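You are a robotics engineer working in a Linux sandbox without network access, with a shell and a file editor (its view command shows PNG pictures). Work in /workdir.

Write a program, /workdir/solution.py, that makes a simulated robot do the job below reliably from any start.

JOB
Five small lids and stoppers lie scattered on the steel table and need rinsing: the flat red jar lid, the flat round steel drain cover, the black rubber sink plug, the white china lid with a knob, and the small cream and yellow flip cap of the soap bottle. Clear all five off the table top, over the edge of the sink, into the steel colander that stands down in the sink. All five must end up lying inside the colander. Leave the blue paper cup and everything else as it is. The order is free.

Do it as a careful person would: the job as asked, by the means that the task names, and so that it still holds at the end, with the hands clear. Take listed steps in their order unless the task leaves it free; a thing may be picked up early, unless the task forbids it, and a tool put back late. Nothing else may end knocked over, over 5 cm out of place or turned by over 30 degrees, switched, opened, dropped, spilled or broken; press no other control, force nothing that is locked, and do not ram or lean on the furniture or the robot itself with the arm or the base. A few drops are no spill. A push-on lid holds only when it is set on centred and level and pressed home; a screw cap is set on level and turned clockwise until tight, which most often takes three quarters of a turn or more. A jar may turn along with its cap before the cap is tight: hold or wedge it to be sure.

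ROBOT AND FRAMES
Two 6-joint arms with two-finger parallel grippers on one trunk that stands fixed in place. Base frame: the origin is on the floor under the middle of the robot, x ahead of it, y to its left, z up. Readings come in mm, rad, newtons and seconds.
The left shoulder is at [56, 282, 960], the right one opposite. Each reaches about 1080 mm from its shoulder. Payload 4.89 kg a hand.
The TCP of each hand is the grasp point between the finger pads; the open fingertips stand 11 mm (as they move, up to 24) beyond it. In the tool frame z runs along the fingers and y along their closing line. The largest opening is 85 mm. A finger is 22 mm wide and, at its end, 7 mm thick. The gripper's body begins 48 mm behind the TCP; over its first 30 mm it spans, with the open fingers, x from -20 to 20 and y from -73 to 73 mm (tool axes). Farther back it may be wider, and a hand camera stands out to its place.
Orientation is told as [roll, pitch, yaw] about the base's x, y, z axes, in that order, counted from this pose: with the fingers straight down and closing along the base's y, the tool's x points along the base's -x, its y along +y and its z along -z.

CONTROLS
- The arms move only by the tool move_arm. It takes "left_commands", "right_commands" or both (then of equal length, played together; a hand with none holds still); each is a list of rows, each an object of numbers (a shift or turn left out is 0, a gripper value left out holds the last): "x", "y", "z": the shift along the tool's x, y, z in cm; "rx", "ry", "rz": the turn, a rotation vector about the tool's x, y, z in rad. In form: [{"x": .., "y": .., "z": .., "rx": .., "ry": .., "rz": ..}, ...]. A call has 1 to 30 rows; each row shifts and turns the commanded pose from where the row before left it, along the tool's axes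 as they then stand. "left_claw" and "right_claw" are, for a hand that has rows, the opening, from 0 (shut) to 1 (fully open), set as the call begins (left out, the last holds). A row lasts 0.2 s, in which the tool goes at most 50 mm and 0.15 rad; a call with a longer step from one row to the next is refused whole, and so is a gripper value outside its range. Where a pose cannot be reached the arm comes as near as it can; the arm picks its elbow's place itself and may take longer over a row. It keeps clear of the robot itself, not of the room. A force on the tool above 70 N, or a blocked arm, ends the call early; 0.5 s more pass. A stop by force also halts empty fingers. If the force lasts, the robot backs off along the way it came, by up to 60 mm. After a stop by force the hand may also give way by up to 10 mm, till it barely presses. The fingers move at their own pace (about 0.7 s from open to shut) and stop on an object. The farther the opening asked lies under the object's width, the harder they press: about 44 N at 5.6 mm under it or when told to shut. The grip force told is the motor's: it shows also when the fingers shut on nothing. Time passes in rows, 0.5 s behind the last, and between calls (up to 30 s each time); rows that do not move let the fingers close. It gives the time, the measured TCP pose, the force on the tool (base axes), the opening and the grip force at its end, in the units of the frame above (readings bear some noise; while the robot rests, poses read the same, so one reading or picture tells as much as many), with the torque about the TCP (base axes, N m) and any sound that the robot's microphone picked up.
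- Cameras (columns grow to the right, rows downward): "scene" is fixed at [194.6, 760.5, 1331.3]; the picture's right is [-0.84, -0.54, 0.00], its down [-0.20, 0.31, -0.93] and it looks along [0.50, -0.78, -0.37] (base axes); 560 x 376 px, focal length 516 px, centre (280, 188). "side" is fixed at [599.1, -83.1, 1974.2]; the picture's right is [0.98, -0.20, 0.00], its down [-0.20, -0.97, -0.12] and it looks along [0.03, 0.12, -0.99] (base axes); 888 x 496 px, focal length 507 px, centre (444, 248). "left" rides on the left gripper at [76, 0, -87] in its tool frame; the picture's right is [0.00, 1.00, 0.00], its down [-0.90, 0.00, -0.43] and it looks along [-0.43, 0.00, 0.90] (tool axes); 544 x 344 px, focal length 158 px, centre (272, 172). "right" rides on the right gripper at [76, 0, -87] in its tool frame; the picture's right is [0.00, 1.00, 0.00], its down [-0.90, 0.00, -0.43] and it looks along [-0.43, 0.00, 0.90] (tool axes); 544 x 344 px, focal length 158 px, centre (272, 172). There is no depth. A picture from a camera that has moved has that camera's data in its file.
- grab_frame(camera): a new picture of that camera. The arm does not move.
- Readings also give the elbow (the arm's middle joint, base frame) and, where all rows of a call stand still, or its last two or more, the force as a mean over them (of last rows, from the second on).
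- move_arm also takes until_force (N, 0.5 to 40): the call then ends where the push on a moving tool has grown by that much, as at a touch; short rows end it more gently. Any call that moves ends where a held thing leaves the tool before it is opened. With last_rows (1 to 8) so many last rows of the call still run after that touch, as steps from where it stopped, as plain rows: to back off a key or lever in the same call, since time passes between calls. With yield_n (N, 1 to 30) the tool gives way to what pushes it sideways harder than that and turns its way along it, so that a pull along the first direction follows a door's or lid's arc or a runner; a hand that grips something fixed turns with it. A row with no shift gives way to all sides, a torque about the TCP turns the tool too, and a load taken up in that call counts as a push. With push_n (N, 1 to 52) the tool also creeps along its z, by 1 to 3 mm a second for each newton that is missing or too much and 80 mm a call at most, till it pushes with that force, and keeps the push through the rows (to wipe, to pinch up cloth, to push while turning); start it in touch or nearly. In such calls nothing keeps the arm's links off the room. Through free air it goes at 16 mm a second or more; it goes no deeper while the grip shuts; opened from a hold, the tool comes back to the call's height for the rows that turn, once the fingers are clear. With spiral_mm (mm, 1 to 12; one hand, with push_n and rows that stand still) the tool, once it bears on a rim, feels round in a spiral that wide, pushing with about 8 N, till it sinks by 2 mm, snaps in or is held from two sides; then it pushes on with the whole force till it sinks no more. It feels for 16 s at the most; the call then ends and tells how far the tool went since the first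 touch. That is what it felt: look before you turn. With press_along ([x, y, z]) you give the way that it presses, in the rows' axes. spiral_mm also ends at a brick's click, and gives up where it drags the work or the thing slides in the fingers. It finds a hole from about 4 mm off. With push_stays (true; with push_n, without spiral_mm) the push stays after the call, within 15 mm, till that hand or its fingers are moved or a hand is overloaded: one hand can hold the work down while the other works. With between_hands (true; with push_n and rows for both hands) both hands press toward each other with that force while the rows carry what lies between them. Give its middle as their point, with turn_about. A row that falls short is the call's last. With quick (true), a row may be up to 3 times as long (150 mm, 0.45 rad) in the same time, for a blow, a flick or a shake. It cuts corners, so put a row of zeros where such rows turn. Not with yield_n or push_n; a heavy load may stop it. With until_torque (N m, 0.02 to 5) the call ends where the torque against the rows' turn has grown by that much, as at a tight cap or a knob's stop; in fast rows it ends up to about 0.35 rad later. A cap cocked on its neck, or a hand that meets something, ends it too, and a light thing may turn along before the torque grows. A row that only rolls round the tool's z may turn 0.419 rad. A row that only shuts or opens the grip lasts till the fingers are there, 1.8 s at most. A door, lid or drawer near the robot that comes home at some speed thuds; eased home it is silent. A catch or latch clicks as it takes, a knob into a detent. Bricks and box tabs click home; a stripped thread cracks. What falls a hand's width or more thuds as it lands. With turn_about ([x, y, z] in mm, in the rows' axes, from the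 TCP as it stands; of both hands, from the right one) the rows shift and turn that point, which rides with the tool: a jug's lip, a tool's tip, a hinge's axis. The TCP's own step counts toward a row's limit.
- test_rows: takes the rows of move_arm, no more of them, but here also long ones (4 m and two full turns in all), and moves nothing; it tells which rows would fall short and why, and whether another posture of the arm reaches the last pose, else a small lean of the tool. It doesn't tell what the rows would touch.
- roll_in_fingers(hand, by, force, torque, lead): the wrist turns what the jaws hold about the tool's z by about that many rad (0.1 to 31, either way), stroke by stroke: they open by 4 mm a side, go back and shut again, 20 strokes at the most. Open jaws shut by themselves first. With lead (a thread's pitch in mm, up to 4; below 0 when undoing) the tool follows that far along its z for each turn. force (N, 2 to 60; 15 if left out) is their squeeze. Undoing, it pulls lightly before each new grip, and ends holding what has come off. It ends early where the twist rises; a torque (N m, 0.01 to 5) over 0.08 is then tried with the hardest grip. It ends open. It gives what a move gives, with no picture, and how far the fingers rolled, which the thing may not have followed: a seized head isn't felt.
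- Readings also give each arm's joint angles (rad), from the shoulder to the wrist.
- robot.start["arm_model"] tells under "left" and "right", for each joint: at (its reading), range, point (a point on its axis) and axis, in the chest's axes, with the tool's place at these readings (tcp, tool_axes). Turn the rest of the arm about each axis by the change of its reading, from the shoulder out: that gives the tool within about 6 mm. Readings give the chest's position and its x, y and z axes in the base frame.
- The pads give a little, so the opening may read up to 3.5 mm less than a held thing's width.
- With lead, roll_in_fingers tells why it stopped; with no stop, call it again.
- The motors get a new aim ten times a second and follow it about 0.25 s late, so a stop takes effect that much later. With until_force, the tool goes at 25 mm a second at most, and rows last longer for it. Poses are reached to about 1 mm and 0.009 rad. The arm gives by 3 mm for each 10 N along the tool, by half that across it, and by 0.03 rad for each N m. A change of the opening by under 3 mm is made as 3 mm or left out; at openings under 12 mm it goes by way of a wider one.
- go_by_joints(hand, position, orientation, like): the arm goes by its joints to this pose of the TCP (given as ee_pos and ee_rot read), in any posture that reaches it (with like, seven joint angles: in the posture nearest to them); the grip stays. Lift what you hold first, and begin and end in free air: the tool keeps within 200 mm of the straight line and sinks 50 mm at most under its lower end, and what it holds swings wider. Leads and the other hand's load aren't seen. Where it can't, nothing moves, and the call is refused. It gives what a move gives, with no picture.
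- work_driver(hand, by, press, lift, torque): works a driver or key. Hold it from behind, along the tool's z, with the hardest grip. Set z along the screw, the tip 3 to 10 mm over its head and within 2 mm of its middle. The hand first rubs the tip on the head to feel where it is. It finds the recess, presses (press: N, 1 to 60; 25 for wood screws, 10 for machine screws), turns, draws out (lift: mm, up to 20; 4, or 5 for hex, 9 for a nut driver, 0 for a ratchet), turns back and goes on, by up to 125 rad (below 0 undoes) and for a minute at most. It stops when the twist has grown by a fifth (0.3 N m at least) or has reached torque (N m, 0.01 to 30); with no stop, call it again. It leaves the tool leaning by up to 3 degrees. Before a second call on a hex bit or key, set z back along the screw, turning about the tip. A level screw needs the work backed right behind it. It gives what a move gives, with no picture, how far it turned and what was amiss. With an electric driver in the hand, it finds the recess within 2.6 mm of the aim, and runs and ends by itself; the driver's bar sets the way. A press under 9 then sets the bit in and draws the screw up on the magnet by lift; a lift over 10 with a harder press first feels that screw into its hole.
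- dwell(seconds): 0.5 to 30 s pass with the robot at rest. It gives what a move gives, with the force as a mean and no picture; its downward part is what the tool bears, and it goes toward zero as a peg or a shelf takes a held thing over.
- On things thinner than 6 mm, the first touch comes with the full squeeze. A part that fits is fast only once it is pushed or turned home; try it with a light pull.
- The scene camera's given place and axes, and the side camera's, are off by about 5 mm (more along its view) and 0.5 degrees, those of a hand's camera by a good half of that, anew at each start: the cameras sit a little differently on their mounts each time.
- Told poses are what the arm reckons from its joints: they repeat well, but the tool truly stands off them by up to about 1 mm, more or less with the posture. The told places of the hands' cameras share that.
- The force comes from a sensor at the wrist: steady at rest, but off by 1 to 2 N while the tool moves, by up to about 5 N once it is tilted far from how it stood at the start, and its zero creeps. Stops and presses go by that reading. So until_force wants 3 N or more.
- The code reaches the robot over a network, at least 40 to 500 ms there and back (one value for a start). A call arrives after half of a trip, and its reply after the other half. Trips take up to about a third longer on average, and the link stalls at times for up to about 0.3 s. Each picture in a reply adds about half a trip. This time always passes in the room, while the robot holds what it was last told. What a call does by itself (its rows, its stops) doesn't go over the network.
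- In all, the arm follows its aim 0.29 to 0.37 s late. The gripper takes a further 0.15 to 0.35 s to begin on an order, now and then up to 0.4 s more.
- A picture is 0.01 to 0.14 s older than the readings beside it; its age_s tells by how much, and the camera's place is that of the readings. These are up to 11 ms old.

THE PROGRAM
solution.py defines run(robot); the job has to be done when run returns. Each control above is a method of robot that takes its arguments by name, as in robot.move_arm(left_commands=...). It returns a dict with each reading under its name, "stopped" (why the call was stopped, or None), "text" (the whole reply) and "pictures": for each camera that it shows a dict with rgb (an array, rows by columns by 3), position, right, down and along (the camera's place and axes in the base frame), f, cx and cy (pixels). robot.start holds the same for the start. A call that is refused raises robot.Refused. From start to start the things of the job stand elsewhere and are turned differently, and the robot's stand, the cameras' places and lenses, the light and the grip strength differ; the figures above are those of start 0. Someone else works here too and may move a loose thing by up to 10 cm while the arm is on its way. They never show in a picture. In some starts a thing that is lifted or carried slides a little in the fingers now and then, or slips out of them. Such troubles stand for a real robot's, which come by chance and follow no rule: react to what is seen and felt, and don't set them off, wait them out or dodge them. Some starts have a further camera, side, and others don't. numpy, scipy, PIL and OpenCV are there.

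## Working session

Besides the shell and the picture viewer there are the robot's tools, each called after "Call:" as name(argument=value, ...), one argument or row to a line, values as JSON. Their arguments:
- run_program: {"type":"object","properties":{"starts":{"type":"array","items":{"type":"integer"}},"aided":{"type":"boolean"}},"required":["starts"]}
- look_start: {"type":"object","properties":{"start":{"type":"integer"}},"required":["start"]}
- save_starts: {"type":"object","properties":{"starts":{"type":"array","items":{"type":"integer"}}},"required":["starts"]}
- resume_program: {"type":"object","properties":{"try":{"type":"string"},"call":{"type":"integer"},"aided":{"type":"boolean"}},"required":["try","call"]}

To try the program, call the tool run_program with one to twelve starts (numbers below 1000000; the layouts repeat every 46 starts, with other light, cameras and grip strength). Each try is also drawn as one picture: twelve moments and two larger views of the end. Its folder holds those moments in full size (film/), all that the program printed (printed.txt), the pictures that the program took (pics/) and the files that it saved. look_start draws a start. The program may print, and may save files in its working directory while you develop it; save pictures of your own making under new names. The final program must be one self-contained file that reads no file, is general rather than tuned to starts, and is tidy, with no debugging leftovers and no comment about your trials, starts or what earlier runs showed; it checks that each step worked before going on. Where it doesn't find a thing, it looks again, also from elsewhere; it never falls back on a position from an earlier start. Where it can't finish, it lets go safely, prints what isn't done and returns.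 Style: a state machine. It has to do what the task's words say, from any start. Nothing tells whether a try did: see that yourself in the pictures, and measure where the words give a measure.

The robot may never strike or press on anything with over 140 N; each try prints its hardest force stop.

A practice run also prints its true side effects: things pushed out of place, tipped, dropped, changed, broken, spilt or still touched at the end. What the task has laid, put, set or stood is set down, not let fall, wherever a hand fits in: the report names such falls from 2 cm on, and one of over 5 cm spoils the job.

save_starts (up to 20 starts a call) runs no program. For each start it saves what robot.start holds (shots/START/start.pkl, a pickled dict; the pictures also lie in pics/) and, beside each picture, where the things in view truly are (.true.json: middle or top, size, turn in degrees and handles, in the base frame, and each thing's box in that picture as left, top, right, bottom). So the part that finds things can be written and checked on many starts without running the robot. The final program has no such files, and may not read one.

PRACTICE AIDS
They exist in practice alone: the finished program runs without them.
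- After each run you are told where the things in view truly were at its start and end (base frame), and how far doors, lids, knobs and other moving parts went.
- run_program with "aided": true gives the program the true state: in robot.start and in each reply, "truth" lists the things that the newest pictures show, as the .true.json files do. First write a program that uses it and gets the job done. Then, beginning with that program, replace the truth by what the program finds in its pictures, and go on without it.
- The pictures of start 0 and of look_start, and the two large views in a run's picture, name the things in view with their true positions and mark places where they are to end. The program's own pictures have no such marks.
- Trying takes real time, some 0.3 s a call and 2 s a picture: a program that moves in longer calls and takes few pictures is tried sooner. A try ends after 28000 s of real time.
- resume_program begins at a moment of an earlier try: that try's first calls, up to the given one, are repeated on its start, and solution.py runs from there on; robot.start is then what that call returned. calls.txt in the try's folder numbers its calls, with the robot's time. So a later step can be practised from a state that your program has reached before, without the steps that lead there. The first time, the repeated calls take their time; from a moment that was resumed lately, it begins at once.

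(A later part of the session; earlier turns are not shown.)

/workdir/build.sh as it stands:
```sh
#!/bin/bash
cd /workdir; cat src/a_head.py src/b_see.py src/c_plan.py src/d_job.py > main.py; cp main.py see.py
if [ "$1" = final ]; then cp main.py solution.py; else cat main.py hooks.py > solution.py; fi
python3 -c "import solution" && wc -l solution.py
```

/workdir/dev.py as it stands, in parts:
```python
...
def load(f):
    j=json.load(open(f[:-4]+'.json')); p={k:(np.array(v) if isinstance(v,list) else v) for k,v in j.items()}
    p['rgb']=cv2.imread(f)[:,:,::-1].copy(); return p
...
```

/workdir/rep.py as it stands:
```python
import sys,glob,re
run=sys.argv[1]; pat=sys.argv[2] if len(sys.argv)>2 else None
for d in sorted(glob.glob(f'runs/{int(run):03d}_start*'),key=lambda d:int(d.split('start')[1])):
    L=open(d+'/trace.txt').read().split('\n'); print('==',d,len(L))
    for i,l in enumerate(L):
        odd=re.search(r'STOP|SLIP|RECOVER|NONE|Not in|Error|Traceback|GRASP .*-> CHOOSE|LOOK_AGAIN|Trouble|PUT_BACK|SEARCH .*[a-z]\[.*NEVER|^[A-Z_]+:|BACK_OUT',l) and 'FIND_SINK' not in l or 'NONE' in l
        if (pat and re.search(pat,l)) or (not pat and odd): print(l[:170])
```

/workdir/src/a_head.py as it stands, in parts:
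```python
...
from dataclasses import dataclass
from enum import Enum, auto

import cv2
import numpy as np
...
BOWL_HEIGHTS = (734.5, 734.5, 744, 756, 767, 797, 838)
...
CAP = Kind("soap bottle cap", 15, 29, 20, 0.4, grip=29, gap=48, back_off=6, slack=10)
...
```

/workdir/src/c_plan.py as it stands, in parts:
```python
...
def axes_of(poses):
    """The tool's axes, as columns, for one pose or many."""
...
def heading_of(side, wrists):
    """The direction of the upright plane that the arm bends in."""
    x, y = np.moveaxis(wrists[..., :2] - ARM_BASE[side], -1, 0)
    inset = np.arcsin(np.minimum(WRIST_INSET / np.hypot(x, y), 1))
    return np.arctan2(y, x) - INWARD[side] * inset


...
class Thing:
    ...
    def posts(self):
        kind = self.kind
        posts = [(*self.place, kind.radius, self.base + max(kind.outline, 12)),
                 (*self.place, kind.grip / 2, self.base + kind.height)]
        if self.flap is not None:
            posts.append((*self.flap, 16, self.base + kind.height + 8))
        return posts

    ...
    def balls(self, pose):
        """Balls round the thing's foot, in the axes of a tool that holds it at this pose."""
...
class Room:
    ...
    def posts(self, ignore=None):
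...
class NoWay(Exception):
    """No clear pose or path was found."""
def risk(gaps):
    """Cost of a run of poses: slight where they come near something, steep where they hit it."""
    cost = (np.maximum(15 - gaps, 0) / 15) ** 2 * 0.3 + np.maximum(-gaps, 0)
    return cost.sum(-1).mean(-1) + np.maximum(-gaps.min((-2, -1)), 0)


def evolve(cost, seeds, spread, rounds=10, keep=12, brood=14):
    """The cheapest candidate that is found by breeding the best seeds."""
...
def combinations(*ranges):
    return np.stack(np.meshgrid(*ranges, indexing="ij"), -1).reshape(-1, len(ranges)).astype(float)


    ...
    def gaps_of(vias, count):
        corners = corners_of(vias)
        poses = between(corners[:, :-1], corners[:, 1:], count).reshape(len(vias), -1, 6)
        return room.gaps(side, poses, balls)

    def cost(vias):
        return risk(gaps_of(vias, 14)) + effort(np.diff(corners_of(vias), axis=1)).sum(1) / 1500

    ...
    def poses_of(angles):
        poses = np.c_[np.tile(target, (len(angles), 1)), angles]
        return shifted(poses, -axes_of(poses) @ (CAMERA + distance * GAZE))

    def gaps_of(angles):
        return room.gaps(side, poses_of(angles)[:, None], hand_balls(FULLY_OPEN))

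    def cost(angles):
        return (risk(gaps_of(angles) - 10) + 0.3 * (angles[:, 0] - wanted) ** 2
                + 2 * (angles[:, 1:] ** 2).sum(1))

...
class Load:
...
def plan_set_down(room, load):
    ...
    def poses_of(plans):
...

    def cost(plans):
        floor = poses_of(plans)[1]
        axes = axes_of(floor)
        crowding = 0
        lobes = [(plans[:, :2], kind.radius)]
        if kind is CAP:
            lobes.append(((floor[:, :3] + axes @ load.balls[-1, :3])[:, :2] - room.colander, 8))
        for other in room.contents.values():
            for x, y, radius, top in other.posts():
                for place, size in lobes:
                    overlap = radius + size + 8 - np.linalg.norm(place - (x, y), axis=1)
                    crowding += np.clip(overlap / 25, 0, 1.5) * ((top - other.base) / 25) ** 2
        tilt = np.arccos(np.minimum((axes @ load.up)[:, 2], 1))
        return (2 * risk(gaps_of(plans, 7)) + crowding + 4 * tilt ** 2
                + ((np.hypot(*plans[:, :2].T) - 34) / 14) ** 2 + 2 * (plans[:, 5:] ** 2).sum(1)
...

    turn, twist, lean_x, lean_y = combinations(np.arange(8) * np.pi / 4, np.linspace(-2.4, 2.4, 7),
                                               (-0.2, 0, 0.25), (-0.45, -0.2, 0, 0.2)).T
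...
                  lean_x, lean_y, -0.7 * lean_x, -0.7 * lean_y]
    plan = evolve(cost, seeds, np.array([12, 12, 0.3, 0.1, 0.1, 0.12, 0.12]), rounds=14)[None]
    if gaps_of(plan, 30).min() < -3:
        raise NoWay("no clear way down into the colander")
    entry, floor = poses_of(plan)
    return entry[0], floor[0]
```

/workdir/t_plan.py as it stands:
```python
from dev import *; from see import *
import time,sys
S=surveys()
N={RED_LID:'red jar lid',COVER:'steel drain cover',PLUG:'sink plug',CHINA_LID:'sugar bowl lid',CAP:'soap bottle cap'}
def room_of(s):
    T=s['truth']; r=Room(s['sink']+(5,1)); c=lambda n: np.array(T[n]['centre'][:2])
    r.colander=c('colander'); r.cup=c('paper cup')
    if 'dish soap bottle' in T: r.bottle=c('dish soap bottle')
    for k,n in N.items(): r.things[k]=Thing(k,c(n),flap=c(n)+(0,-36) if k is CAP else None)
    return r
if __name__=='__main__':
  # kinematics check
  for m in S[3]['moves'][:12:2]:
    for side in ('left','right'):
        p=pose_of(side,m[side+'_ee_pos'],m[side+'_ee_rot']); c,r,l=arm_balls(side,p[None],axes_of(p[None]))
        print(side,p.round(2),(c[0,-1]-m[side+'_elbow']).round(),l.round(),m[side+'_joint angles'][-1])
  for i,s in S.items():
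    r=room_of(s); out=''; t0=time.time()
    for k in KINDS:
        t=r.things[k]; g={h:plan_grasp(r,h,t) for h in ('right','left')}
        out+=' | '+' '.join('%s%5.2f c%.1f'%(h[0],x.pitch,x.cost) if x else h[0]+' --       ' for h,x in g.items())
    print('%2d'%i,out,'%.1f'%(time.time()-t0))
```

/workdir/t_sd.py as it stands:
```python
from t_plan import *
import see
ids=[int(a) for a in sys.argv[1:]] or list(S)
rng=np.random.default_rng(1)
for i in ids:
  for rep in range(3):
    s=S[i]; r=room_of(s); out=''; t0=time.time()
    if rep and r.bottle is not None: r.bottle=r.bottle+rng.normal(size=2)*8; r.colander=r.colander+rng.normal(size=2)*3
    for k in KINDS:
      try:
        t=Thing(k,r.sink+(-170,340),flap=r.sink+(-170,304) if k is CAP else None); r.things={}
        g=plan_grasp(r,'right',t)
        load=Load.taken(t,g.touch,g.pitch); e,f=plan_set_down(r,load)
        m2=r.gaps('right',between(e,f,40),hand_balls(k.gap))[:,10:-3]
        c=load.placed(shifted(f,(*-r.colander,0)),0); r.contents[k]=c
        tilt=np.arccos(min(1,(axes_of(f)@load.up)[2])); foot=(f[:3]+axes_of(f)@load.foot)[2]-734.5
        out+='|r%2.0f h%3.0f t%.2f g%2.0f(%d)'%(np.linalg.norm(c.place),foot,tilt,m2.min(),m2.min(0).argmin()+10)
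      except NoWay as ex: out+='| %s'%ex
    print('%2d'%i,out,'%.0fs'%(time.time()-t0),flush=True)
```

```bash
cd /workdir && python3 - <<'EOF'
p='src/c_plan.py'; s=open(p).read()
s=s.replace('''        return (2 * risk(gaps_of(plans, 7)) + crowding + 4 * tilt ** 2
''','''        perch = np.maximum((floor[:, :3] + axes @ load.foot)[:, 2] - BOWL_HEIGHTS[0] - 25, 0)
        return (2 * risk(gaps_of(plans, 7)) + crowding + 4 * tilt ** 2 + perch / 2
''')
s=s.replace('''    plan = evolve(cost, seeds, np.array([12, 12, 0.3, 0.1, 0.1, 0.12, 0.12]), rounds=14)[None]
    if gaps_of(plan, 30).min() < -3:
        raise NoWay("no clear way down into the colander")
    entry, floor = poses_of(plan)
    return entry[0], floor[0]
''','''    for keep in (12, 60):
        plan = evolve(cost, seeds, np.array([12, 12, 0.3, 0.1, 0.1, 0.12, 0.12]), 14, keep)[None]
        gap = gaps_of(plan, 30).min()
        if gap > 2:
            break
    if gap < -4:
        raise NoWay("no clear way down into the colander")
    entry, floor = poses_of(plan)
    return entry[0], floor[0]
''')
open(p,'w').write(s)
EOF
./build.sh; sed -i 's/for rep in range(3)/for rep in range(5)/; s/rng.normal(size=2)\*8/np.array([(0,0),(0,-20),(0,20),(20,-8),(-18,-12)])[rep]/' t_sd.py; python3 t_sd.py 29 25 13 18
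```

```text
1230 solution.py
29 |r59 h 34 t0.49 g-2(18)|r65 h 39 t0.66 g 0(18)|r40 h 25 t0.38 g 0(18)|r34 h 25 t0.42 g 1(29)|r29 h 18 t0.66 g 0(29) 13s
29 |r28 h 29 t0.86 g-2(29)| no clear way down into the colander|r45 h 32 t0.46 g 0(18)|r35 h 28 t0.47 g-0(30)|r47 h 50 t0.48 g 0(29) 13s
29 |r33 h 17 t0.50 g 4(29)|r33 h 15 t0.48 g 4(16)|r37 h 19 t0.29 g 2(18)|r37 h 17 t0.50 g 4(29)|r32 h 11 t0.42 g 1(18) 12s
29 | no clear way down into the colander| no clear way down into the colander|r41 h 25 t0.39 g 0(18)|r40 h 33 t0.52 g 0(18)|r43 h 50 t0.58 g 0(16) 12s
29 |r73 h 63 t0.78 g-2(30)|r78 h 64 t0.38 g 1(30)|r50 h 39 t0.50 g 0(10)|r41 h 34 t0.53 g 0(18)|r44 h 52 t0.62 g 0(16) 13s
25 |r33 h 25 t0.71 g 0(30)|r33 h 23 t0.73 g 0(30)|r40 h 25 t0.39 g 0(18)|r37 h 25 t0.46 g 1(29)|r33 h 20 t0.74 g 0(30) 13s
25 |r33 h 17 t0.51 g 1(30)|r34 h 15 t0.54 g 0(29)|r39 h 21 t0.26 g 1(29)|r37 h 19 t0.45 g 0(30)|r33 h 10 t0.57 g 1(30) 14s
25 |r73 h 56 t0.75 g 0(18)| no clear way down into the colander|r47 h 35 t0.48 g 0(10)|r38 h 31 t0.50 g 0(18)|r43 h 51 t0.60 g 0(16) 14s
25 |r33 h 21 t0.61 g 1(29)|r34 h 19 t0.59 g 1(29)|r38 h 22 t0.34 g 1(18)|r36 h 20 t0.56 g 0(29)|r34 h 10 t0.67 g 2(29) 14s
25 |r32 h 21 t0.61 g 0(30)|r34 h 19 t0.61 g 0(30)|r39 h 22 t0.30 g 0(29)|r38 h 19 t0.53 g 1(29)|r35 h 11 t0.67 g 0(30) 14s
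13 |r34 h  5 t0.07 g12(29)|r35 h  1 t0.05 g11(16)|r36 h 10 t0.08 g11(16)|r36 h 16 t0.03 g14(29)|r35 h  3 t0.21 g 8(16) 3s
13 |r34 h  6 t0.21 g 8(29)|r35 h  7 t0.28 g 8(29)|r35 h 12 t0.18 g11(29)|r36 h 17 t0.17 g 9(28)|r34 h  5 t0.33 g 7(29) 3s
13 |r34 h  3 t0.02 g14(14)|r34 h  2 t0.02 g14(16)|r36 h  9 t0.06 g12(16)|r36 h 15 t0.01 g15(14)|r35 h  2 t0.15 g 3(16) 3s
13 |r34 h  5 t0.10 g12(28)|r34 h  2 t0.10 g 9(16)|r36 h  9 t0.13 g12(19)|r36 h 18 t0.06 g13(29)|r34 h  4 t0.24 g11(19) 3s
13 |r34 h  6 t0.13 g 7(18)|r34 h  4 t0.17 g 7(16)|r37 h 11 t0.17 g10(29)|r36 h 19 t0.07 g12(29)|r34 h  6 t0.23 g12(30) 3s
18 |r33 h 13 t0.40 g 3(29)|r35 h 10 t0.34 g 1(16)|r37 h 18 t0.19 g 9(28)|r37 h 13 t0.36 g 3(28)|r35 h  8 t0.45 g 2(29) 7s
18 |r34 h 11 t0.32 g 4(29)|r35 h  7 t0.18 g 3(16)|r36 h 15 t0.13 g 9(28)|r37 h 13 t0.28 g 6(28)|r34 h  7 t0.39 g 5(29) 3s
18 |r33 h 18 t0.52 g-0(29)|r33 h 16 t0.54 g 0(29)|r38 h 20 t0.27 g 3(29)|r38 h 16 t0.44 g 1(28)|r33 h  7 t0.61 g 0(30) 10s
18 |r34 h 13 t0.37 g 5(29)|r34 h  8 t0.27 g 3(16)|r37 h 17 t0.16 g 7(28)|r37 h 14 t0.34 g 6(28)|r35 h  8 t0.43 g 4(29) 2s
18 |r33 h 12 t0.35 g 5(29)|r35 h  7 t0.21 g 2(29)|r36 h 16 t0.15 g11(28)|r38 h 14 t0.30 g 4(28)|r35 h  6 t0.39 g 4(29) 3s
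```

```bash
cd /workdir && python3 - <<'EOF'
p='src/c_plan.py'; s=open(p).read()
i=s.index("    def cost(plans):\n        floor = poses_of")
s=s[:i]+'''    def cost(plans, caution):
        floor = poses_of(plans)[1]
        axes = axes_of(floor)
        crowding = 0
        lobes = [(plans[:, :2], kind.radius)]
        if kind is CAP:
            lobes.append(((floor[:, :3] + axes @ load.balls[-1, :3])[:, :2] - room.colander, 8))
        for other in room.contents.values():
            for x, y, radius, top in other.posts():
                for place, size in lobes:
                    overlap = radius + size + 8 - np.linalg.norm(place - (x, y), axis=1)
                    crowding += np.clip(overlap / 25, 0, 1.5) * ((top - other.base) / 25) ** 2
        tilt = np.arccos(np.minimum((axes @ load.up)[:, 2], 1))
        perch = np.maximum((floor[:, :3] + axes @ load.foot)[:, 2] - BOWL_HEIGHTS[0] - 25, 0)
        return (caution * risk(gaps_of(plans, 7)) + crowding + 4 * tilt ** 2 + perch / 2
                + ((np.hypot(*plans[:, :2].T) - 34) / 14) ** 2 + 2 * (plans[:, 5:] ** 2).sum(1)
                + 0.03 * (plans[:, 2] - heading_of("right", room.colander)) ** 2)

    turn, twist, lean_x, lean_y = combinations(np.arange(8) * np.pi / 4, np.linspace(-2.4, 2.4, 7),
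                                               (-0.2, 0, 0.25), (-0.45, -0.2, 0, 0.2)).T
    seeds = np.c_[34 * np.cos(turn), 34 * np.sin(turn), heading_of("right", room.colander) + twist,
                  lean_x, lean_y, -0.7 * lean_x, -0.7 * lean_y]
    spread = np.array([12, 12, 0.3, 0.1, 0.1, 0.12, 0.12])
    # Where the arm is hemmed in, search more widely and make do with a higher place.
    for keep, caution, least_gap in ((12, 2, 1), (60, 2, -2), (60, 10, -3)):
        plan = evolve(partial(cost, caution=caution), seeds, spread, 14, keep)[None]
        if gaps_of(plan, 30).min() > least_gap:
            entry, floor = poses_of(plan)
            return entry[0], floor[0]
    raise NoWay("no clear way down into the colander")
'''
open(p,'w').write(s)
p='src/a_head.py'; s=open(p).read()
s=s.replace("from enum import Enum, auto\n","from enum import Enum, auto\nfrom functools import partial\n")
open(p,'w').write(s)
EOF
./build.sh; python3 t_sd.py 29 25
```

```text
1229 solution.py
29 |r74 h 74 t0.73 g10(18)|r65 h 38 t0.65 g-1(29)|r40 h 24 t0.38 g 0(18)|r36 h 25 t0.46 g 0(18)|r48 h 45 t0.38 g-0(28) 17s
29 |r77 h 75 t0.68 g 6(29)|r77 h 86 t0.33 g10(30)|r44 h 32 t0.45 g 0(18)|r35 h 28 t0.47 g 0(18)|r46 h 50 t0.57 g-1(16) 14s
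29 |r33 h 17 t0.50 g 4(29)|r33 h 15 t0.48 g 4(16)|r37 h 19 t0.29 g 2(18)|r38 h 18 t0.51 g 4(29)|r33 h 12 t0.43 g 1(18) 8s
29 |r76 h 80 t0.73 g 7(29)|r79 h 66 t0.40 g 0(29)|r41 h 25 t0.39 g 0(18)|r34 h 25 t0.42 g 2(18)|r44 h 49 t0.57 g 0(16) 18s
29 |r73 h 63 t0.78 g-2(30)|r78 h 64 t0.38 g 1(30)|r50 h 39 t0.50 g 0(10)|r41 h 34 t0.53 g 0(18)|r44 h 52 t0.62 g 0(16) 10s
25 |r33 h 25 t0.71 g 0(30)|r33 h 23 t0.73 g 0(30)|r40 h 25 t0.39 g 0(18)|r37 h 25 t0.46 g 1(29)|r33 h 20 t0.74 g 0(30) 9s
25 |r33 h 18 t0.52 g 1(30)|r34 h 15 t0.54 g 1(30)|r39 h 21 t0.27 g 2(29)|r38 h 18 t0.44 g 1(29)|r34 h 11 t0.58 g 1(30) 8s
25 |r73 h 56 t0.75 g 0(18)|r76 h 76 t0.85 g 2(30)|r46 h 34 t0.48 g 0(18)|r37 h 30 t0.50 g-0(29)|r44 h 51 t0.59 g 0(16) 12s
25 |r33 h 21 t0.61 g 1(29)|r34 h 19 t0.59 g 1(29)|r39 h 23 t0.34 g 2(18)|r37 h 19 t0.55 g 0(29)|r34 h  9 t0.66 g 1(29) 13s
25 |r32 h 21 t0.61 g 0(30)|r34 h 19 t0.61 g 0(30)|r39 h 22 t0.30 g 0(29)|r38 h 19 t0.53 g 1(29)|r35 h 11 t0.67 g 0(30) 16s
```

Call:
run_program(
  starts=[47,66,75,8,10,11,12,14,15,16,17,19],
  aided=true,
)

```text
start 47: the program ran to its end; ended at 325 s after 166 calls; force stops 0; side effects: none; picture: runs/013_start47/film.png
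truly, at the start (base frame, mm): sink plug middle [804.0, 190.0, 918.0], turned -105.0 degrees; colander middle [837.0, -194.0, 775.0], turned -27.0 degrees; sugar bowl lid middle [569.0, 246.0, 922.0], turned -1.0 degrees; soap bottle cap middle [963.0, 100.0, 918.0], turned -90.0 degrees; red jar lid middle [703.0, 130.0, 907.0], turned -90.0 degrees; steel drain cover middle [1005.0, 185.0, 907.0], turned 81.0 degrees; paper cup middle [903.0, 430.0, 947.0], turned -90.0 degrees
truly, at the end (base frame, mm): sink plug middle [819.0, -170.0, 755.0], turned -71.0 degrees; colander middle [835.0, -196.0, 775.0], turned -28.0 degrees; sugar bowl lid middle [813.0, -226.0, 768.0], turned -39.0 degrees; soap bottle cap middle [859.0, -176.0, 768.0], turned 32.0 degrees; red jar lid middle [867.0, -195.0, 738.0], turned -115.0 degrees; steel drain cover middle [820.0, -227.0, 738.0], turned -61.0 degrees
truly, parts that move: tap spout turns from 0 (shut) to 140 (open) degrees: 0 at the start, 0 to 0 on the way, 0 at the end; tap lever turns from 0 (shut) to 42 (open) degrees: 0 at the start, 0 to 0 on the way, 0 at the end; soap bottle flip lid turns from 0 (shut) to 165 (open) degrees: 152 at the start, 152 to 152.2 on the way, 152.2 at the end; tap temperature knob turns from 0 (shut) to 90 (open) degrees: -0 at the start, -0 to -0 on the way, -0 at the end

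start 66: the program ran to its end; ended at 344 s after 186 calls; force stops 0; side effects: none; picture: runs/013_start66/film.png
truly, at the start (base frame, mm): sink plug middle [977.0, 183.0, 918.0], turned -91.0 degrees; colander middle [855.0, -340.0, 775.0], turned 60.0 degrees; sugar bowl lid middle [757.0, 152.0, 922.0], turned 16.0 degrees; soap bottle cap middle [1010.0, 0.0, 918.0], turned -90.0 degrees; red jar lid middle [750.0, 30.0, 907.0], turned -90.0 degrees; steel drain cover middle [886.0, 197.0, 907.0], turned -145.0 degrees
truly, at the end (base frame, mm): sink plug middle [826.0, -334.0, 753.0], turned -159.0 degrees; colander middle [855.0, -340.0, 775.0], turned 60.0 degrees; sugar bowl lid middle [884.0, -327.0, 766.0], turned -55.0 degrees; soap bottle cap middle [845.0, -388.0, 755.0], turned 139.0 degrees; red jar lid middle [875.0, -317.0, 738.0], turned -33.0 degrees; steel drain cover middle [868.0, -371.0, 738.0], turned 103.0 degrees; can opener crank middle [403.0, 893.0, 1017.0], turned to 0.0 degrees (shut 0.0, open 360.0); can opener head middle [495.0, 893.0, 917.0], slid to -0.0 (shut 0.0, open 100.0)
truly, parts that move: can opener crank turns from 0 (shut) to 360 (open) degrees: 0 at the start, 0 to 0 on the way, 0 at the end; can opener head slides from 0 (shut) to 100 (open) mm: -0 at the start, -0 to -0 on the way, -0 at the end; soap bottle flip lid turns from 0 (shut) to 165 (open) degrees: 152 at the start, 152 to 152.1 on the way, 152.1 at the end; tap spout turns from 0 (shut) to 140 (open) degrees: 0 at the start, 0 to 0 on the way, 0 at the end; tap lever turns from 0 (shut) to 42 (open) degrees: 0 at the start, 0 to 0 on the way, 0 at the end; tap temperature knob turns from 0 (shut) to 90 (open) degrees: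 -0 at the start, -0 to -0 on the way, -0 at the end

start 75: the program ran to its end; ended at 613 s after 340 calls; force stops 0; side effects: none; picture: runs/013_start75/film.png
truly, at the start (base frame, mm): sink plug middle [941.0, 141.0, 918.0], turned -150.0 degrees; colander middle [908.0, -316.0, 775.0], turned 99.0 degrees; sugar bowl lid middle [698.0, 412.0, 922.0], turned -97.0 degrees; soap bottle cap middle [858.0, 50.0, 918.0], turned -90.0 degrees; red jar lid middle [598.0, 80.0, 907.0], turned -90.0 degrees; steel drain cover middle [727.0, -8.0, 907.0], turned 24.0 degrees; dish soap bottle middle [591.0, -414.0, 1029.0], turned 81.0 degrees; paper cup middle [798.0, 380.0, 947.0], turned -90.0 degrees; soap bottle flip lid middle [858.0, 14.0, 927.0], turned to 152.0 degrees (shut 0.0, open 165.0)
truly, at the end (base frame, mm): sink plug middle [906.0, -348.0, 753.0], turned 71.0 degrees; colander middle [909.0, -317.0, 775.0], turned 98.0 degrees; sugar bowl lid middle [940.0, -333.0, 770.0], turned 108.0 degrees; soap bottle cap middle [855.0, 50.0, 918.0], turned -89.0 degrees; red jar lid middle [892.0, -288.0, 738.0], turned -159.0 degrees; steel drain cover middle [929.0, -285.0, 744.0], turned -142.0 degrees; dish soap bottle middle [591.0, -414.0, 1029.0], turned 81.0 degrees; can opener crank middle [403.0, 943.0, 1017.0], turned to 0.0 degrees (shut 0.0, open 360.0); paper cup middle [798.0, 380.0, 947.0], turned -90.0 degrees
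truly, parts that move: soap bottle flip lid turns from 0 (shut) to 165 (open) degrees: 152 at the start, 113.4 to 152.1 on the way, 113.5 at the end; can opener crank turns from 0 (shut) to 360 (open) degrees: 0 at the start, 0 to 0 on the way, 0 at the end; tap spout turns from 0 (shut) to 140 (open) degrees: 0 at the start, 0 to 0 on the way, 0 at the end; tap lever turns from 0 (shut) to 42 (open) degrees: 0 at the start, 0 to 0 on the way, 0 at the end; tap temperature knob turns from 0 (shut) to 90 (open) degrees: -0 at the start, -0 to -0 on the way, -0 at the end

start 8: the program ran to its end; ended at 323 s after 160 calls; force stops 0; side effects: none; picture: runs/013_start8/film.png
truly, at the start (base frame, mm): sink plug middle [757.0, 265.0, 918.0], turned 15.0 degrees; colander middle [758.0, -369.0, 775.0], turned 178.0 degrees; sugar bowl lid middle [653.0, 387.0, 922.0], turned -84.0 degrees; soap bottle cap middle [907.0, 0.0, 918.0], turned -90.0 degrees; red jar lid middle [647.0, 30.0, 907.0], turned -90.0 degrees; steel drain cover middle [525.0, -33.0, 907.0], turned 144.0 degrees; paper cup middle [847.0, 330.0, 947.0], turned -90.0 degrees; tap spout middle [932.0, -364.0, 1200.0], turned to 0.0 degrees (shut 0.0, open 140.0); soap bottle flip lid middle [907.0, -36.0, 927.0], turned to 152.0 degrees (shut 0.0, open 165.0); tap lever middle [947.0, -355.0, 1003.0], turned to 0.0 degrees (shut 0.0, open 42.0); dish soap bottle middle [624.0, -603.0, 1029.0], turned 36.0 degrees
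truly, at the end (base frame, mm): sink plug middle [737.0, -341.0, 756.0], turned 43.0 degrees; colander middle [759.0, -365.0, 775.0], turned -179.0 degrees; sugar bowl lid middle [792.0, -362.0, 766.0], turned -160.0 degrees; soap bottle cap middle [756.0, -410.0, 761.0], turned 141.0 degrees; red jar lid middle [787.0, -347.0, 738.0], turned -71.0 degrees; steel drain cover middle [747.0, -396.0, 738.0], turned 6.0 degrees; dish soap bottle middle [624.0, -603.0, 1029.0], turned 36.0 degrees
truly, parts that move: tap spout turns from 0 (shut) to 140 (open) degrees: 0 at the start, 0 to 0 on the way, 0 at the end; soap bottle flip lid turns from 0 (shut) to 165 (open) degrees: 152 at the start, 152 to 152.2 on the way, 152.2 at the end; tap lever turns from 0 (shut) to 42 (open) degrees: 0 at the start, 0 to 0 on the way, 0 at the end; can opener head slides from 0 (shut) to 100 (open) mm: -0 at the start, -0 to -0 on the way, -0 at the end; tap temperature knob turns from 0 (shut) to 90 (open) degrees: -0 at the start, -0 to -0 on the way, -0 at the end; silver drive wheel turns from 0 (shut) to 360 (open) degrees: 0 at the start, 0 to 0 on the way, 0 at the end

start 10: the program ran to its end; ended at 324 s after 148 calls; force stops 0; side effects: none; picture: runs/013_start10/film.png
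truly, at the start (base frame, mm): sink plug middle [553.0, 330.0, 918.0], turned -39.0 degrees; colander middle [846.0, -248.0, 775.0], turned -77.0 degrees; sugar bowl lid middle [776.0, 251.0, 922.0], turned 94.0 degrees; soap bottle cap middle [861.0, 50.0, 918.0], turned -90.0 degrees; red jar lid middle [601.0, 80.0, 907.0], turned -90.0 degrees; steel drain cover middle [644.0, -30.0, 907.0], turned 99.0 degrees; paper cup middle [801.0, 380.0, 947.0], turned -90.0 degrees; dish soap bottle middle [544.0, -538.0, 1029.0], turned -58.0 degrees; soap bottle flip lid middle [861.0, 14.0, 927.0], turned to 152.0 degrees (shut 0.0, open 165.0)
truly, at the end (base frame, mm): sink plug middle [825.0, -217.0, 757.0], turned -116.0 degrees; colander middle [844.0, -249.0, 775.0], turned -78.0 degrees; sugar bowl lid middle [878.0, -245.0, 763.0], turned 40.0 degrees; soap bottle cap middle [828.0, -271.0, 762.0], turned 148.0 degrees; red jar lid middle [876.0, -252.0, 738.0], turned -119.0 degrees; steel drain cover middle [822.0, -272.0, 738.0], turned -27.0 degrees; dish soap bottle middle [544.0, -538.0, 1029.0], turned -58.0 degrees; paper cup middle [801.0, 380.0, 947.0], turned -90.0 degrees; can opener crank middle [353.0, 943.0, 1017.0], turned to 0.0 degrees (shut 0.0, open 360.0)
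truly, parts that move: soap bottle flip lid turns from 0 (shut) to 165 (open) degrees: 152 at the start, 152 to 152.1 on the way, 152.1 at the end; can opener crank turns from 0 (shut) to 360 (open) degrees: 0 at the start, 0 to 0 on the way, 0 at the end; tap spout turns from 0 (shut) to 140 (open) degrees: 0 at the start, 0 to 0 on the way, 0 at the end; tap lever turns from 0 (shut) to 42 (open) degrees: 0 at the start, 0 to 0 on the way, 0 at the end; tap temperature knob turns from 0 (shut) to 90 (open) degrees: -0 at the start, -0 to -0 on the way, -0 at the end

start 11: the program ran to its end; ended at 336 s after 164 calls; force stops 0; side effects: none; picture: runs/013_start11/film.png
truly, at the start (base frame, mm): sink plug middle [733.0, 71.0, 918.0], turned -85.0 degrees; colander middle [855.0, -302.0, 775.0], turned 158.0 degrees; sugar bowl lid middle [706.0, 316.0, 922.0], turned -74.0 degrees; soap bottle cap middle [877.0, 0.0, 918.0], turned -90.0 degrees; red jar lid middle [617.0, 30.0, 907.0], turned -90.0 degrees; steel drain cover middle [969.0, -36.0, 907.0], turned -3.0 degrees; paper cup middle [817.0, 330.0, 947.0], turned -90.0 degrees
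truly, at the end (base frame, mm): sink plug middle [836.0, -271.0, 756.0], turned -131.0 degrees; colander middle [855.0, -302.0, 775.0], turned 158.0 degrees; sugar bowl lid middle [836.0, -328.0, 763.0], turned -130.0 degrees; soap bottle cap middle [890.0, -308.0, 761.0], turned -103.0 degrees; red jar lid middle [886.0, -300.0, 738.0], turned -129.0 degrees; steel drain cover middle [842.0, -327.0, 738.0], turned -143.0 degrees; can opener crank middle [403.0, 893.0, 1017.0], turned to 0.0 degrees (shut 0.0, open 360.0); can opener head middle [495.0, 893.0, 917.0], slid to -0.0 (shut 0.0, open 100.0)
truly, parts that move: can opener crank turns from 0 (shut) to 360 (open) degrees: 0 at the start, 0 to 0 on the way, 0 at the end; can opener head slides from 0 (shut) to 100 (open) mm: -0 at the start, -0 to -0 on the way, -0 at the end; soap bottle flip lid turns from 0 (shut) to 165 (open) degrees: 152 at the start, 152 to 152.1 on the way, 152.1 at the end; tap spout turns from 0 (shut) to 140 (open) degrees: 0 at the start, 0 to 0 on the way, 0 at the end; tap lever turns from 0 (shut) to 42 (open) degrees: 0 at the start, 0 to 0 on the way, 0 at the end; tap temperature knob turns from 0 (shut) to 90 (open) degrees: -0 at the start, -0 to -0 on the way, -0 at the end

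start 12: the program ran to its end; ended at 307 s after 160 calls; force stops 0; side effects: none; picture: runs/013_start12/film.png
truly, at the start (base frame, mm): sink plug middle [892.0, 223.0, 918.0], turned 3.0 degrees; colander middle [776.0, -292.0, 775.0], turned -53.0 degrees; sugar bowl lid middle [690.0, 68.0, 922.0], turned -137.0 degrees; soap bottle cap middle [819.0, 50.0, 918.0], turned -90.0 degrees; red jar lid middle [559.0, 80.0, 907.0], turned -90.0 degrees; steel drain cover middle [706.0, 188.0, 907.0], turned 98.0 degrees; paper cup middle [759.0, 380.0, 947.0], turned -90.0 degrees
truly, at the end (base frame, mm): sink plug middle [782.0, -324.0, 754.0], turned -58.0 degrees; colander middle [776.0, -294.0, 775.0], turned -54.0 degrees; sugar bowl lid middle [750.0, -278.0, 764.0], turned -176.0 degrees; soap bottle cap middle [830.0, -271.0, 756.0], turned 146.0 degrees; red jar lid middle [804.0, -277.0, 738.0], turned -88.0 degrees; steel drain cover middle [745.0, -281.0, 738.0], turned -152.0 degrees; dish soap bottle middle [639.0, -527.0, 1029.0], turned 22.0 degrees; paper cup middle [759.0, 380.0, 947.0], turned -90.0 degrees
truly, parts that move: soap bottle flip lid turns from 0 (shut) to 165 (open) degrees: 152 at the start, 152 to 152.1 on the way, 152.1 at the end; tap spout turns from 0 (shut) to 140 (open) degrees: 0 at the start, 0 to 0 on the way, 0 at the end; tap lever turns from 0 (shut) to 42 (open) degrees: 0 at the start, 0 to 0 on the way, 0 at the end; tap temperature knob turns from 0 (shut) to 90 (open) degrees: -0 at the start, -0 to -0 on the way, -0 at the end

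start 14: the program ran to its end; ended at 299 s after 149 calls; force stops 0; side effects: none; picture: runs/013_start14/film.png
truly, at the start (base frame, mm): sink plug middle [791.0, 174.0, 918.0], turned -67.0 degrees; colander middle [763.0, -312.0, 775.0], turned 30.0 degrees; sugar bowl lid middle [570.0, 299.0, 922.0], turned 2.0 degrees; soap bottle cap middle [824.0, 0.0, 918.0], turned -90.0 degrees; red jar lid middle [564.0, 30.0, 907.0], turned -90.0 degrees; steel drain cover middle [894.0, 99.0, 907.0], turned 34.0 degrees; paper cup middle [764.0, 330.0, 947.0], turned -90.0 degrees; dish soap bottle middle [582.0, -564.0, 1029.0], turned 123.0 degrees; soap bottle flip lid middle [824.0, -36.0, 927.0], turned to 152.0 degrees (shut 0.0, open 165.0)
truly, at the end (base frame, mm): sink plug middle [765.0, -281.0, 755.0], turned 6.0 degrees; colander middle [762.0, -312.0, 775.0], turned 29.0 degrees; sugar bowl lid middle [725.0, -332.0, 769.0], turned -74.0 degrees; soap bottle cap middle [785.0, -341.0, 756.0], turned -108.0 degrees; red jar lid middle [795.0, -314.0, 738.0], turned -119.0 degrees; steel drain cover middle [731.0, -329.0, 738.0], turned -133.0 degrees; dish soap bottle middle [582.0, -564.0, 1029.0], turned 123.0 degrees; paper cup middle [764.0, 330.0, 947.0], turned -90.0 degrees
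truly, parts that move: soap bottle flip lid turns from 0 (shut) to 165 (open) degrees: 152 at the start, 152 to 152.1 on the way, 152.1 at the end; can opener head slides from 0 (shut) to 100 (open) mm: -0 at the start, -0 to -0 on the way, -0 at the end; tap spout turns from 0 (shut) to 140 (open) degrees: 0 at the start, 0 to 0 on the way, 0 at the end; tap lever turns from 0 (shut) to 42 (open) degrees: 0 at the start, 0 to 0 on the way, 0 at the end; tap temperature knob turns from 0 (shut) to 90 (open) degrees: -0 at the start, -0 to -0 on the way, -0 at the end; silver drive wheel turns from 0 (shut) to 360 (open) degrees: 0 at the start, 0 to 0 on the way, 0 at the end

start 15: the program ran to its end; ended at 325 s after 183 calls; force stops 0; side effects: none; picture: runs/013_start15/film.png
truly, at the start (base frame, mm): sink plug middle [846.0, 298.0, 918.0], turned 135.0 degrees; colander middle [791.0, -265.0, 775.0], turned -136.0 degrees; sugar bowl lid middle [513.0, 205.0, 922.0], turned 98.0 degrees; soap bottle cap middle [783.0, 50.0, 918.0], turned -90.0 degrees; red jar lid middle [523.0, 80.0, 907.0], turned -90.0 degrees; steel drain cover middle [679.0, 95.0, 907.0], turned -51.0 degrees; paper cup middle [723.0, 380.0, 947.0], turned -90.0 degrees; soap bottle flip lid middle [783.0, 14.0, 927.0], turned to 152.0 degrees (shut 0.0, open 165.0); tap spout middle [932.0, -314.0, 1200.0], turned to 0.0 degrees (shut 0.0, open 140.0)
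truly, at the end (base frame, mm): sink plug middle [770.0, -239.0, 753.0], turned 35.0 degrees; colander middle [789.0, -265.0, 775.0], turned -136.0 degrees; sugar bowl lid middle [770.0, -292.0, 763.0], turned 49.0 degrees; soap bottle cap middle [819.0, -227.0, 748.0], turned 141.0 degrees; red jar lid middle [821.0, -267.0, 738.0], turned -128.0 degrees; steel drain cover middle [770.0, -295.0, 738.0], turned 177.0 degrees; paper cup middle [723.0, 380.0, 947.0], turned -90.0 degrees; dish soap bottle middle [730.0, -544.0, 1029.0], turned 85.0 degrees
truly, parts that move: soap bottle flip lid turns from 0 (shut) to 165 (open) degrees: 152 at the start, 152 to 152.1 on the way, 152.1 at the end; tap spout turns from 0 (shut) to 140 (open) degrees: 0 at the start, 0 to 0 on the way, 0 at the end; tap lever turns from 0 (shut) to 42 (open) degrees: 0 at the start, 0 to 0 on the way, 0 at the end; tap temperature knob turns from 0 (shut) to 90 (open) degrees: -0 at the start, -0 to -0 on the way, -0 at the end

start 16: the program ran to its end; ended at 306 s after 162 calls; force stops 0; side effects: none; picture: runs/013_start16/film.png
truly, at the start (base frame, mm): sink plug middle [859.0, -86.0, 918.0], turned -89.0 degrees; colander middle [825.0, -316.0, 775.0], turned 44.0 degrees; sugar bowl lid middle [655.0, 205.0, 922.0], turned 39.0 degrees; soap bottle cap middle [942.0, 0.0, 918.0], turned -90.0 degrees; red jar lid middle [682.0, 30.0, 907.0], turned -90.0 degrees; steel drain cover middle [962.0, 97.0, 907.0], turned 0.0 degrees; paper cup middle [882.0, 330.0, 947.0], turned -90.0 degrees; dish soap bottle middle [763.0, -598.0, 1029.0], turned 115.0 degrees
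truly, at the end (base frame, mm): sink plug middle [804.0, -288.0, 755.0], turned -130.0 degrees; colander middle [821.0, -318.0, 775.0], turned 43.0 degrees; sugar bowl lid middle [805.0, -347.0, 763.0], turned 4.0 degrees; soap bottle cap middle [840.0, -287.0, 762.0], turned 46.0 degrees; red jar lid middle [854.0, -317.0, 738.0], turned -115.0 degrees; steel drain cover middle [798.0, -343.0, 738.0], turned -155.0 degrees; can opener crank middle [353.0, 893.0, 1017.0], turned to 0.0 degrees (shut 0.0, open 360.0); can opener head middle [445.0, 893.0, 917.0], slid to -0.0 (shut 0.0, open 100.0)
truly, parts that move: can opener crank turns from 0 (shut) to 360 (open) degrees: 0 at the start, 0 to 0 on the way, 0 at the end; can opener head slides from 0 (shut) to 100 (open) mm: -0 at the start, -0 to -0 on the way, -0 at the end; tap spout turns from 0 (shut) to 140 (open) degrees: 0 at the start, 0 to 0 on the way, 0 at the end; soap bottle flip lid turns from 0 (shut) to 165 (open) degrees: 152 at the start, 152 to 152.1 on the way, 152.1 at the end; tap lever turns from 0 (shut) to 42 (open) degrees: 0 at the start, 0 to 0 on the way, 0 at the end; tap temperature knob turns from 0 (shut) to 90 (open) degrees: -0 at the start, -0 to -0 on the way, -0 at the end

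start 17: the program ran to its end; ended at 290 s after 159 calls; force stops 0; side effects: none; picture: runs/013_start17/film.png
truly, at the start (base frame, mm): sink plug middle [886.0, -30.0, 918.0], turned 111.0 degrees; colander middle [809.0, -278.0, 775.0], turned 122.0 degrees; sugar bowl lid middle [534.0, 105.0, 922.0], turned -86.0 degrees; soap bottle cap middle [938.0, 50.0, 918.0], turned -90.0 degrees; red jar lid middle [678.0, 80.0, 907.0], turned -90.0 degrees; steel drain cover middle [766.0, -19.0, 907.0], turned 9.0 degrees; dish soap bottle middle [686.0, -522.0, 1029.0], turned -33.0 degrees; tap spout middle [982.0, -314.0, 1200.0], turned to 0.0 degrees (shut 0.0, open 140.0); tap lever middle [997.0, -305.0, 1003.0], turned to 0.0 degrees (shut 0.0, open 42.0); tap temperature knob middle [1008.0, -353.0, 1003.0], turned to -0.0 degrees (shut 0.0, open 90.0)
truly, at the end (base frame, mm): sink plug middle [775.0, -267.0, 758.0], turned 44.0 degrees; colander middle [808.0, -278.0, 775.0], turned 122.0 degrees; sugar bowl lid middle [819.0, -239.0, 771.0], turned -89.0 degrees; soap bottle cap middle [821.0, -327.0, 750.0], turned 44.0 degrees; red jar lid middle [824.0, -248.0, 738.0], turned -60.0 degrees; steel drain cover middle [843.0, -279.0, 743.0], turned -149.0 degrees; dish soap bottle middle [686.0, -522.0, 1029.0], turned -33.0 degrees; can opener crank middle [353.0, 943.0, 1017.0], turned to 0.0 degrees (shut 0.0, open 360.0)
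truly, parts that move: tap spout turns from 0 (shut) to 140 (open) degrees: 0 at the start, 0 to 0 on the way, 0 at the end; tap lever turns from 0 (shut) to 42 (open) degrees: 0 at the start, 0 to 0 on the way, 0 at the end; tap temperature knob turns from 0 (shut) to 90 (open) degrees: -0 at the start, -0 to -0 on the way, -0 at the end; can opener crank turns from 0 (shut) to 360 (open) degrees: 0 at the start, 0 to 0 on the way, 0 at the end; soap bottle flip lid turns from 0 (shut) to 165 (open) degrees: 152 at the start, 152 to 152.1 on the way, 152.1 at the end

start 19: the program ran to its end; ended at 327 s after 146 calls; force stops 0; side effects: none; picture: runs/013_start19/film.png
truly, at the start (base frame, mm): sink plug middle [713.0, 109.0, 918.0], turned -143.0 degrees; colander middle [768.0, -295.0, 775.0], turned 53.0 degrees; sugar bowl lid middle [674.0, 451.0, 922.0], turned -95.0 degrees; soap bottle cap middle [855.0, 50.0, 918.0], turned -90.0 degrees; red jar lid middle [595.0, 80.0, 907.0], turned -90.0 degrees; steel drain cover middle [789.0, -23.0, 907.0], turned -142.0 degrees; paper cup middle [795.0, 380.0, 947.0], turned -90.0 degrees; dish soap bottle middle [646.0, -537.0, 1029.0], turned -80.0 degrees
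truly, at the end (base frame, mm): sink plug middle [741.0, -281.0, 755.0], turned -178.0 degrees; colander middle [773.0, -286.0, 775.0], turned 54.0 degrees; sugar bowl lid middle [798.0, -259.0, 769.0], turned -157.0 degrees; soap bottle cap middle [765.0, -333.0, 755.0], turned 136.0 degrees; red jar lid middle [787.0, -256.0, 738.0], turned -70.0 degrees; steel drain cover middle [789.0, -316.0, 738.0], turned 130.0 degrees; dish soap bottle middle [646.0, -537.0, 1029.0], turned -80.0 degrees; paper cup middle [795.0, 380.0, 947.0], turned -90.0 degrees; can opener crank middle [353.0, 943.0, 1017.0], turned to 0.0 degrees (shut 0.0, open 360.0)
truly, parts that move: can opener crank turns from 0 (shut) to 360 (open) degrees: 0 at the start, 0 to 0 on the way, 0 at the end; tap spout turns from 0 (shut) to 140 (open) degrees: 0 at the start, 0 to 0 on the way, 0 at the end; soap bottle flip lid turns from 0 (shut) to 165 (open) degrees: 152 at the start, 152 to 152.1 on the way, 152.1 at the end; tap lever turns from 0 (shut) to 42 (open) degrees: 0 at the start, 0 to 0 on the way, 0 at the end; tap temperature knob turns from 0 (shut) to 90 (open) degrees: -0 at the start, -0 to -0 on the way, -0 at the end
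```

```bash
cd /workdir; python3 rep.py 13 | cut -c1-140 | grep -v "^ *[0-9]* *[0-9]*s APPROACH" | head -70; sed -n '22,50p' runs/013_start75/trace.txt | cut -c1-150; grep -h "SEARCH  " runs/013_*/trace.txt | grep -v "red j.*rubbe" | cut -c1-110
```

```text
== runs/013_start8 45
100 206s LOOK_AGAIN   [635 317]e[0 3] -> CHOOSE
== runs/013_start10 42
== runs/013_start11 46
== runs/013_start12 43
117 228s VERIFY       china lid in [ 745 -273]e[-3  0] out - z 767.0 tilt 6 -> RECOVER
119 241s RECOVER      china lid in [ 748 -276]e[ 0 -3] out - z 767.0 tilt 6 -> CHOOSE
== runs/013_start14 42
== runs/013_start15 47
 79 148s LOOK_AGAIN   [622 138]e[2 0] -> CHOOSE
121 218s VERIFY       china lid in [ 761 -291]e[-9  1] out - z 763.0 tilt 8 -> RECOVER
123 238s RECOVER      china lid in [ 761 -291]e[-9  1] out - z 763.0 tilt 8 -> CHOOSE
154 277s VERIFY       soap bottle cap in [ 784 -231]e[-35  -4] out - z 748.0 tilt 141 -> RECOVER
156 297s RECOVER      soap bottle cap in [ 784 -231]e[-35  -4] out - z 748.0 tilt 141 -> CHOOSE
== runs/013_start16 46
== runs/013_start17 43
   STOP 55 stopped in row 1 (right hand): the held thing left the tool; the commanded pose is now the measured one
 52  94s CARRY        col [ 811 -278]e[2 0] floor [ 825.86 -306.99  759.94   -1.02    0.07   -0.3 ] -> RECOVER
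 56 121s RECOVER      steel drain cover in [ 822 -303]e[-19 -24] out - z 743.0 tilt 12 -> CHOOSE
== runs/013_start19 42
== runs/013_start47 46
== runs/013_start66 51
167 312s VERIFY       soap bottle cap in [ 841 -369]e[-4 19] out - z 755.0 tilt 100 -> RECOVER
169 318s RECOVER      soap bottle cap in [ 841 -369]e[-4 19] out [ 956 -538]e[ 111 -150] z 755.0 tilt 100 -> CHOOSE
== runs/013_start75 99
   STOP 62 stopped in row 15 (right hand): the arm was blocked (forearm on something outside); the commanded pose is now the measured one
 72 144s LOOK_AGAIN   [936  86]e[ 1 -2] -> CHOOSE
   STOP 139 stopped in row 4 (right hand): the held thing left the tool; the commanded pose is now the measured one
133 260s GRASP        w 0.0 true [663.0, 64.0, 922.0] tilt 0 -> RECOVER
140 266s RECOVER      china lid in - out [664  66]e[1 2] z 922.0 tilt 0 -> CHOOSE
160 299s VERIFY       china lid in [ 934 -345]e[ -5 -12] out - z 770.0 tilt 43 -> RECOVER
162 314s RECOVER      china lid in [ 934 -345]e[ -5 -12] out - z 770.0 tilt 43 -> CHOOSE
Trouble in SET_DOWN: the colander's floor was not felt.
187 355s SET_DOWN     w 29.2 true [877.0, -356.0, 914.0] tilt 11 -> PUT_BACK
190 373s PUT_BACK     w 48.3 true [855.0, 50.0, 918.0] tilt 0 -> CHOOSE
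203 382s LOOK_AGAIN   [867  24]e[ 12 -26] -> CHOOSE
210 392s LOOK_AGAIN   NONE -> CHOOSE
230 428s LOOK_AGAIN   [867  24]e[ 12 -26] -> CHOOSE
237 439s LOOK_AGAIN   NONE -> CHOOSE
256 473s LOOK_AGAIN   [868  24]e[ 13 -26] -> CHOOSE
263 484s LOOK_AGAIN   NONE -> CHOOSE
282 518s LOOK_AGAIN   [867  24]e[ 12 -26] -> CHOOSE
289 529s LOOK_AGAIN   NONE -> CHOOSE
308 564s LOOK_AGAIN   [868  23]e[ 13 -27] -> CHOOSE
315 574s LOOK_AGAIN   NONE -> CHOOSE
334 609s LOOK_AGAIN   [868  24]e[ 13 -26] -> CHOOSE
Not in the colander: soap bottle cap.
 85 168s BRING_NEARER w 44.8 true [663.0, 62.0, 918.0] tilt 0 -> CHOOSE
 92 168s CHOOSE       rubber sink plug right pitch -0.00 yaw 0.50 -> APPROACH
 92 176s APPROACH     [667  64]e[4 2] -> GRASP
 95 186s GRASP        w 24.0 true [663.0, 62.0, 962.0] tilt 1 -> CARRY
101 194s CARRY        col [ 908 -319]e[ 0 -3] floor [ 902.18 -370.65  792.38   -1.74    0.09    0.35] -> SET_DOWN
105 207s SET_DOWN     rubber sink plug high -1.8 tilt 10 -> VERIFY
110 209s VERIFY       rubber sink plug in [ 906 -356]e[ 1 -6] out - z 754.0 tilt 10 -> CHOOSE
112 209s CHOOSE       china lid left pitch -0.00 yaw 0.20 -> APPROACH
112 222s APPROACH     [699 410]e[ 1 -2] -> GRASP
118 232s GRASP        w 19.2 true [698.0, 411.0, 967.0] tilt 0 -> BRING_NEARER
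124 242s BRING_NEARER w 38.1 true [665.0, 61.0, 922.0] tilt 0 -> CHOOSE
130 242s CHOOSE       china lid right pitch -0.00 yaw 0.49 -> APPROACH
130 249s APPROACH     [668  63]e[3 2] -> GRASP
   STOP 139 stopped in row 4 (right hand): the held thing left the tool; the commanded pose is now the measured one
The china lid has slipped out of the fingers.
133 260s GRASP        w 0.0 true [663.0, 64.0, 922.0] tilt 0 -> RECOVER
140 266s RECOVER      china lid in - out [664  66]e[1 2] z 922.0 tilt 0 -> CHOOSE
145 266s CHOOSE       china lid right pitch -0.00 yaw 0.50 -> APPROACH
145 269s APPROACH     [666  66]e[3 2] -> GRASP
147 279s GRASP        w 19.2 true [663.0, 64.0, 967.0] tilt 0 -> CARRY
153 285s CARRY        col [ 908 -319]e[ 0 -3] floor [ 929.8  -359.54  798.76   -1.53    0.14    0.42] -> SET_DOWN
156 297s SET_DOWN     china lid high 21.0 tilt 43 -> VERIFY
160 299s VERIFY       china lid in [ 934 -345]e[ -5 -12] out - z 770.0 tilt 43 -> RECOVER
162 314s RECOVER      china lid in [ 934 -345]e[ -5 -12] out - z 770.0 tilt 43 -> CHOOSE
172 314s CHOOSE       soap bottle cap right pitch 0.22 yaw 1.19 -> APPROACH
172 322s APPROACH     [857  51]e[-1  1] -> GRASP
176 334s GRASP        w 29.2 true [852.0, 38.0, 972.0] tilt 1 -> CARRY
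182 343s CARRY        col [ 909 -317]e[ 1 -1] floor [ 867.38 -356.79  797.12    0.93    0.07    0.37] -> SET_DOWN
Trouble in SET_DOWN: the colander's floor was not felt.
135 315s SEARCH       cup [800 385]e[-1  5]  -> CHOOSE
151 326s SEARCH       cup [815 334]e[-2  4]  -> CHOOSE
147 297s SEARCH       cup [760 387]e[1 7]  -> CHOOSE
136 290s SEARCH       cup [760 332]e[-4  2]  -> CHOOSE
170 316s SEARCH       cup [724 374]e[ 1 -6]  -> CHOOSE
149 297s SEARCH       cup [876 329]e[-6 -1]  -> CHOOSE
146 280s SEARCH       cup [879 386]e[1 6]  -> CHOOSE
133 317s SEARCH       cup [794 384]e[-1  4]  -> CHOOSE
153 317s SEARCH       cup [905 432]e[2 2]  -> CHOOSE
173 335s SEARCH       cup [947 329]e[-3 -1]  -> CHOOSE
215 409s SEARCH       cup [799 378]e[ 1 -2] soap [855  50]e[0 0] -> CHOOSE
242 454s SEARCH       cup [798 382]e[0 2] soap [855  49]e[ 0 -1] -> CHOOSE
268 499s SEARCH       cup [800 380]e[2 0] soap [854  50]e[-1  0] -> CHOOSE
294 544s SEARCH       cup [799 378]e[ 1 -2] soap [855  50]e[0 0] -> CHOOSE
320 590s SEARCH       cup [798 381]e[0 1] soap [855  49]e[ 0 -1] -> CHOOSE
148 314s SEARCH       cup [849 331]e[2 1]  -> CHOOSE
```

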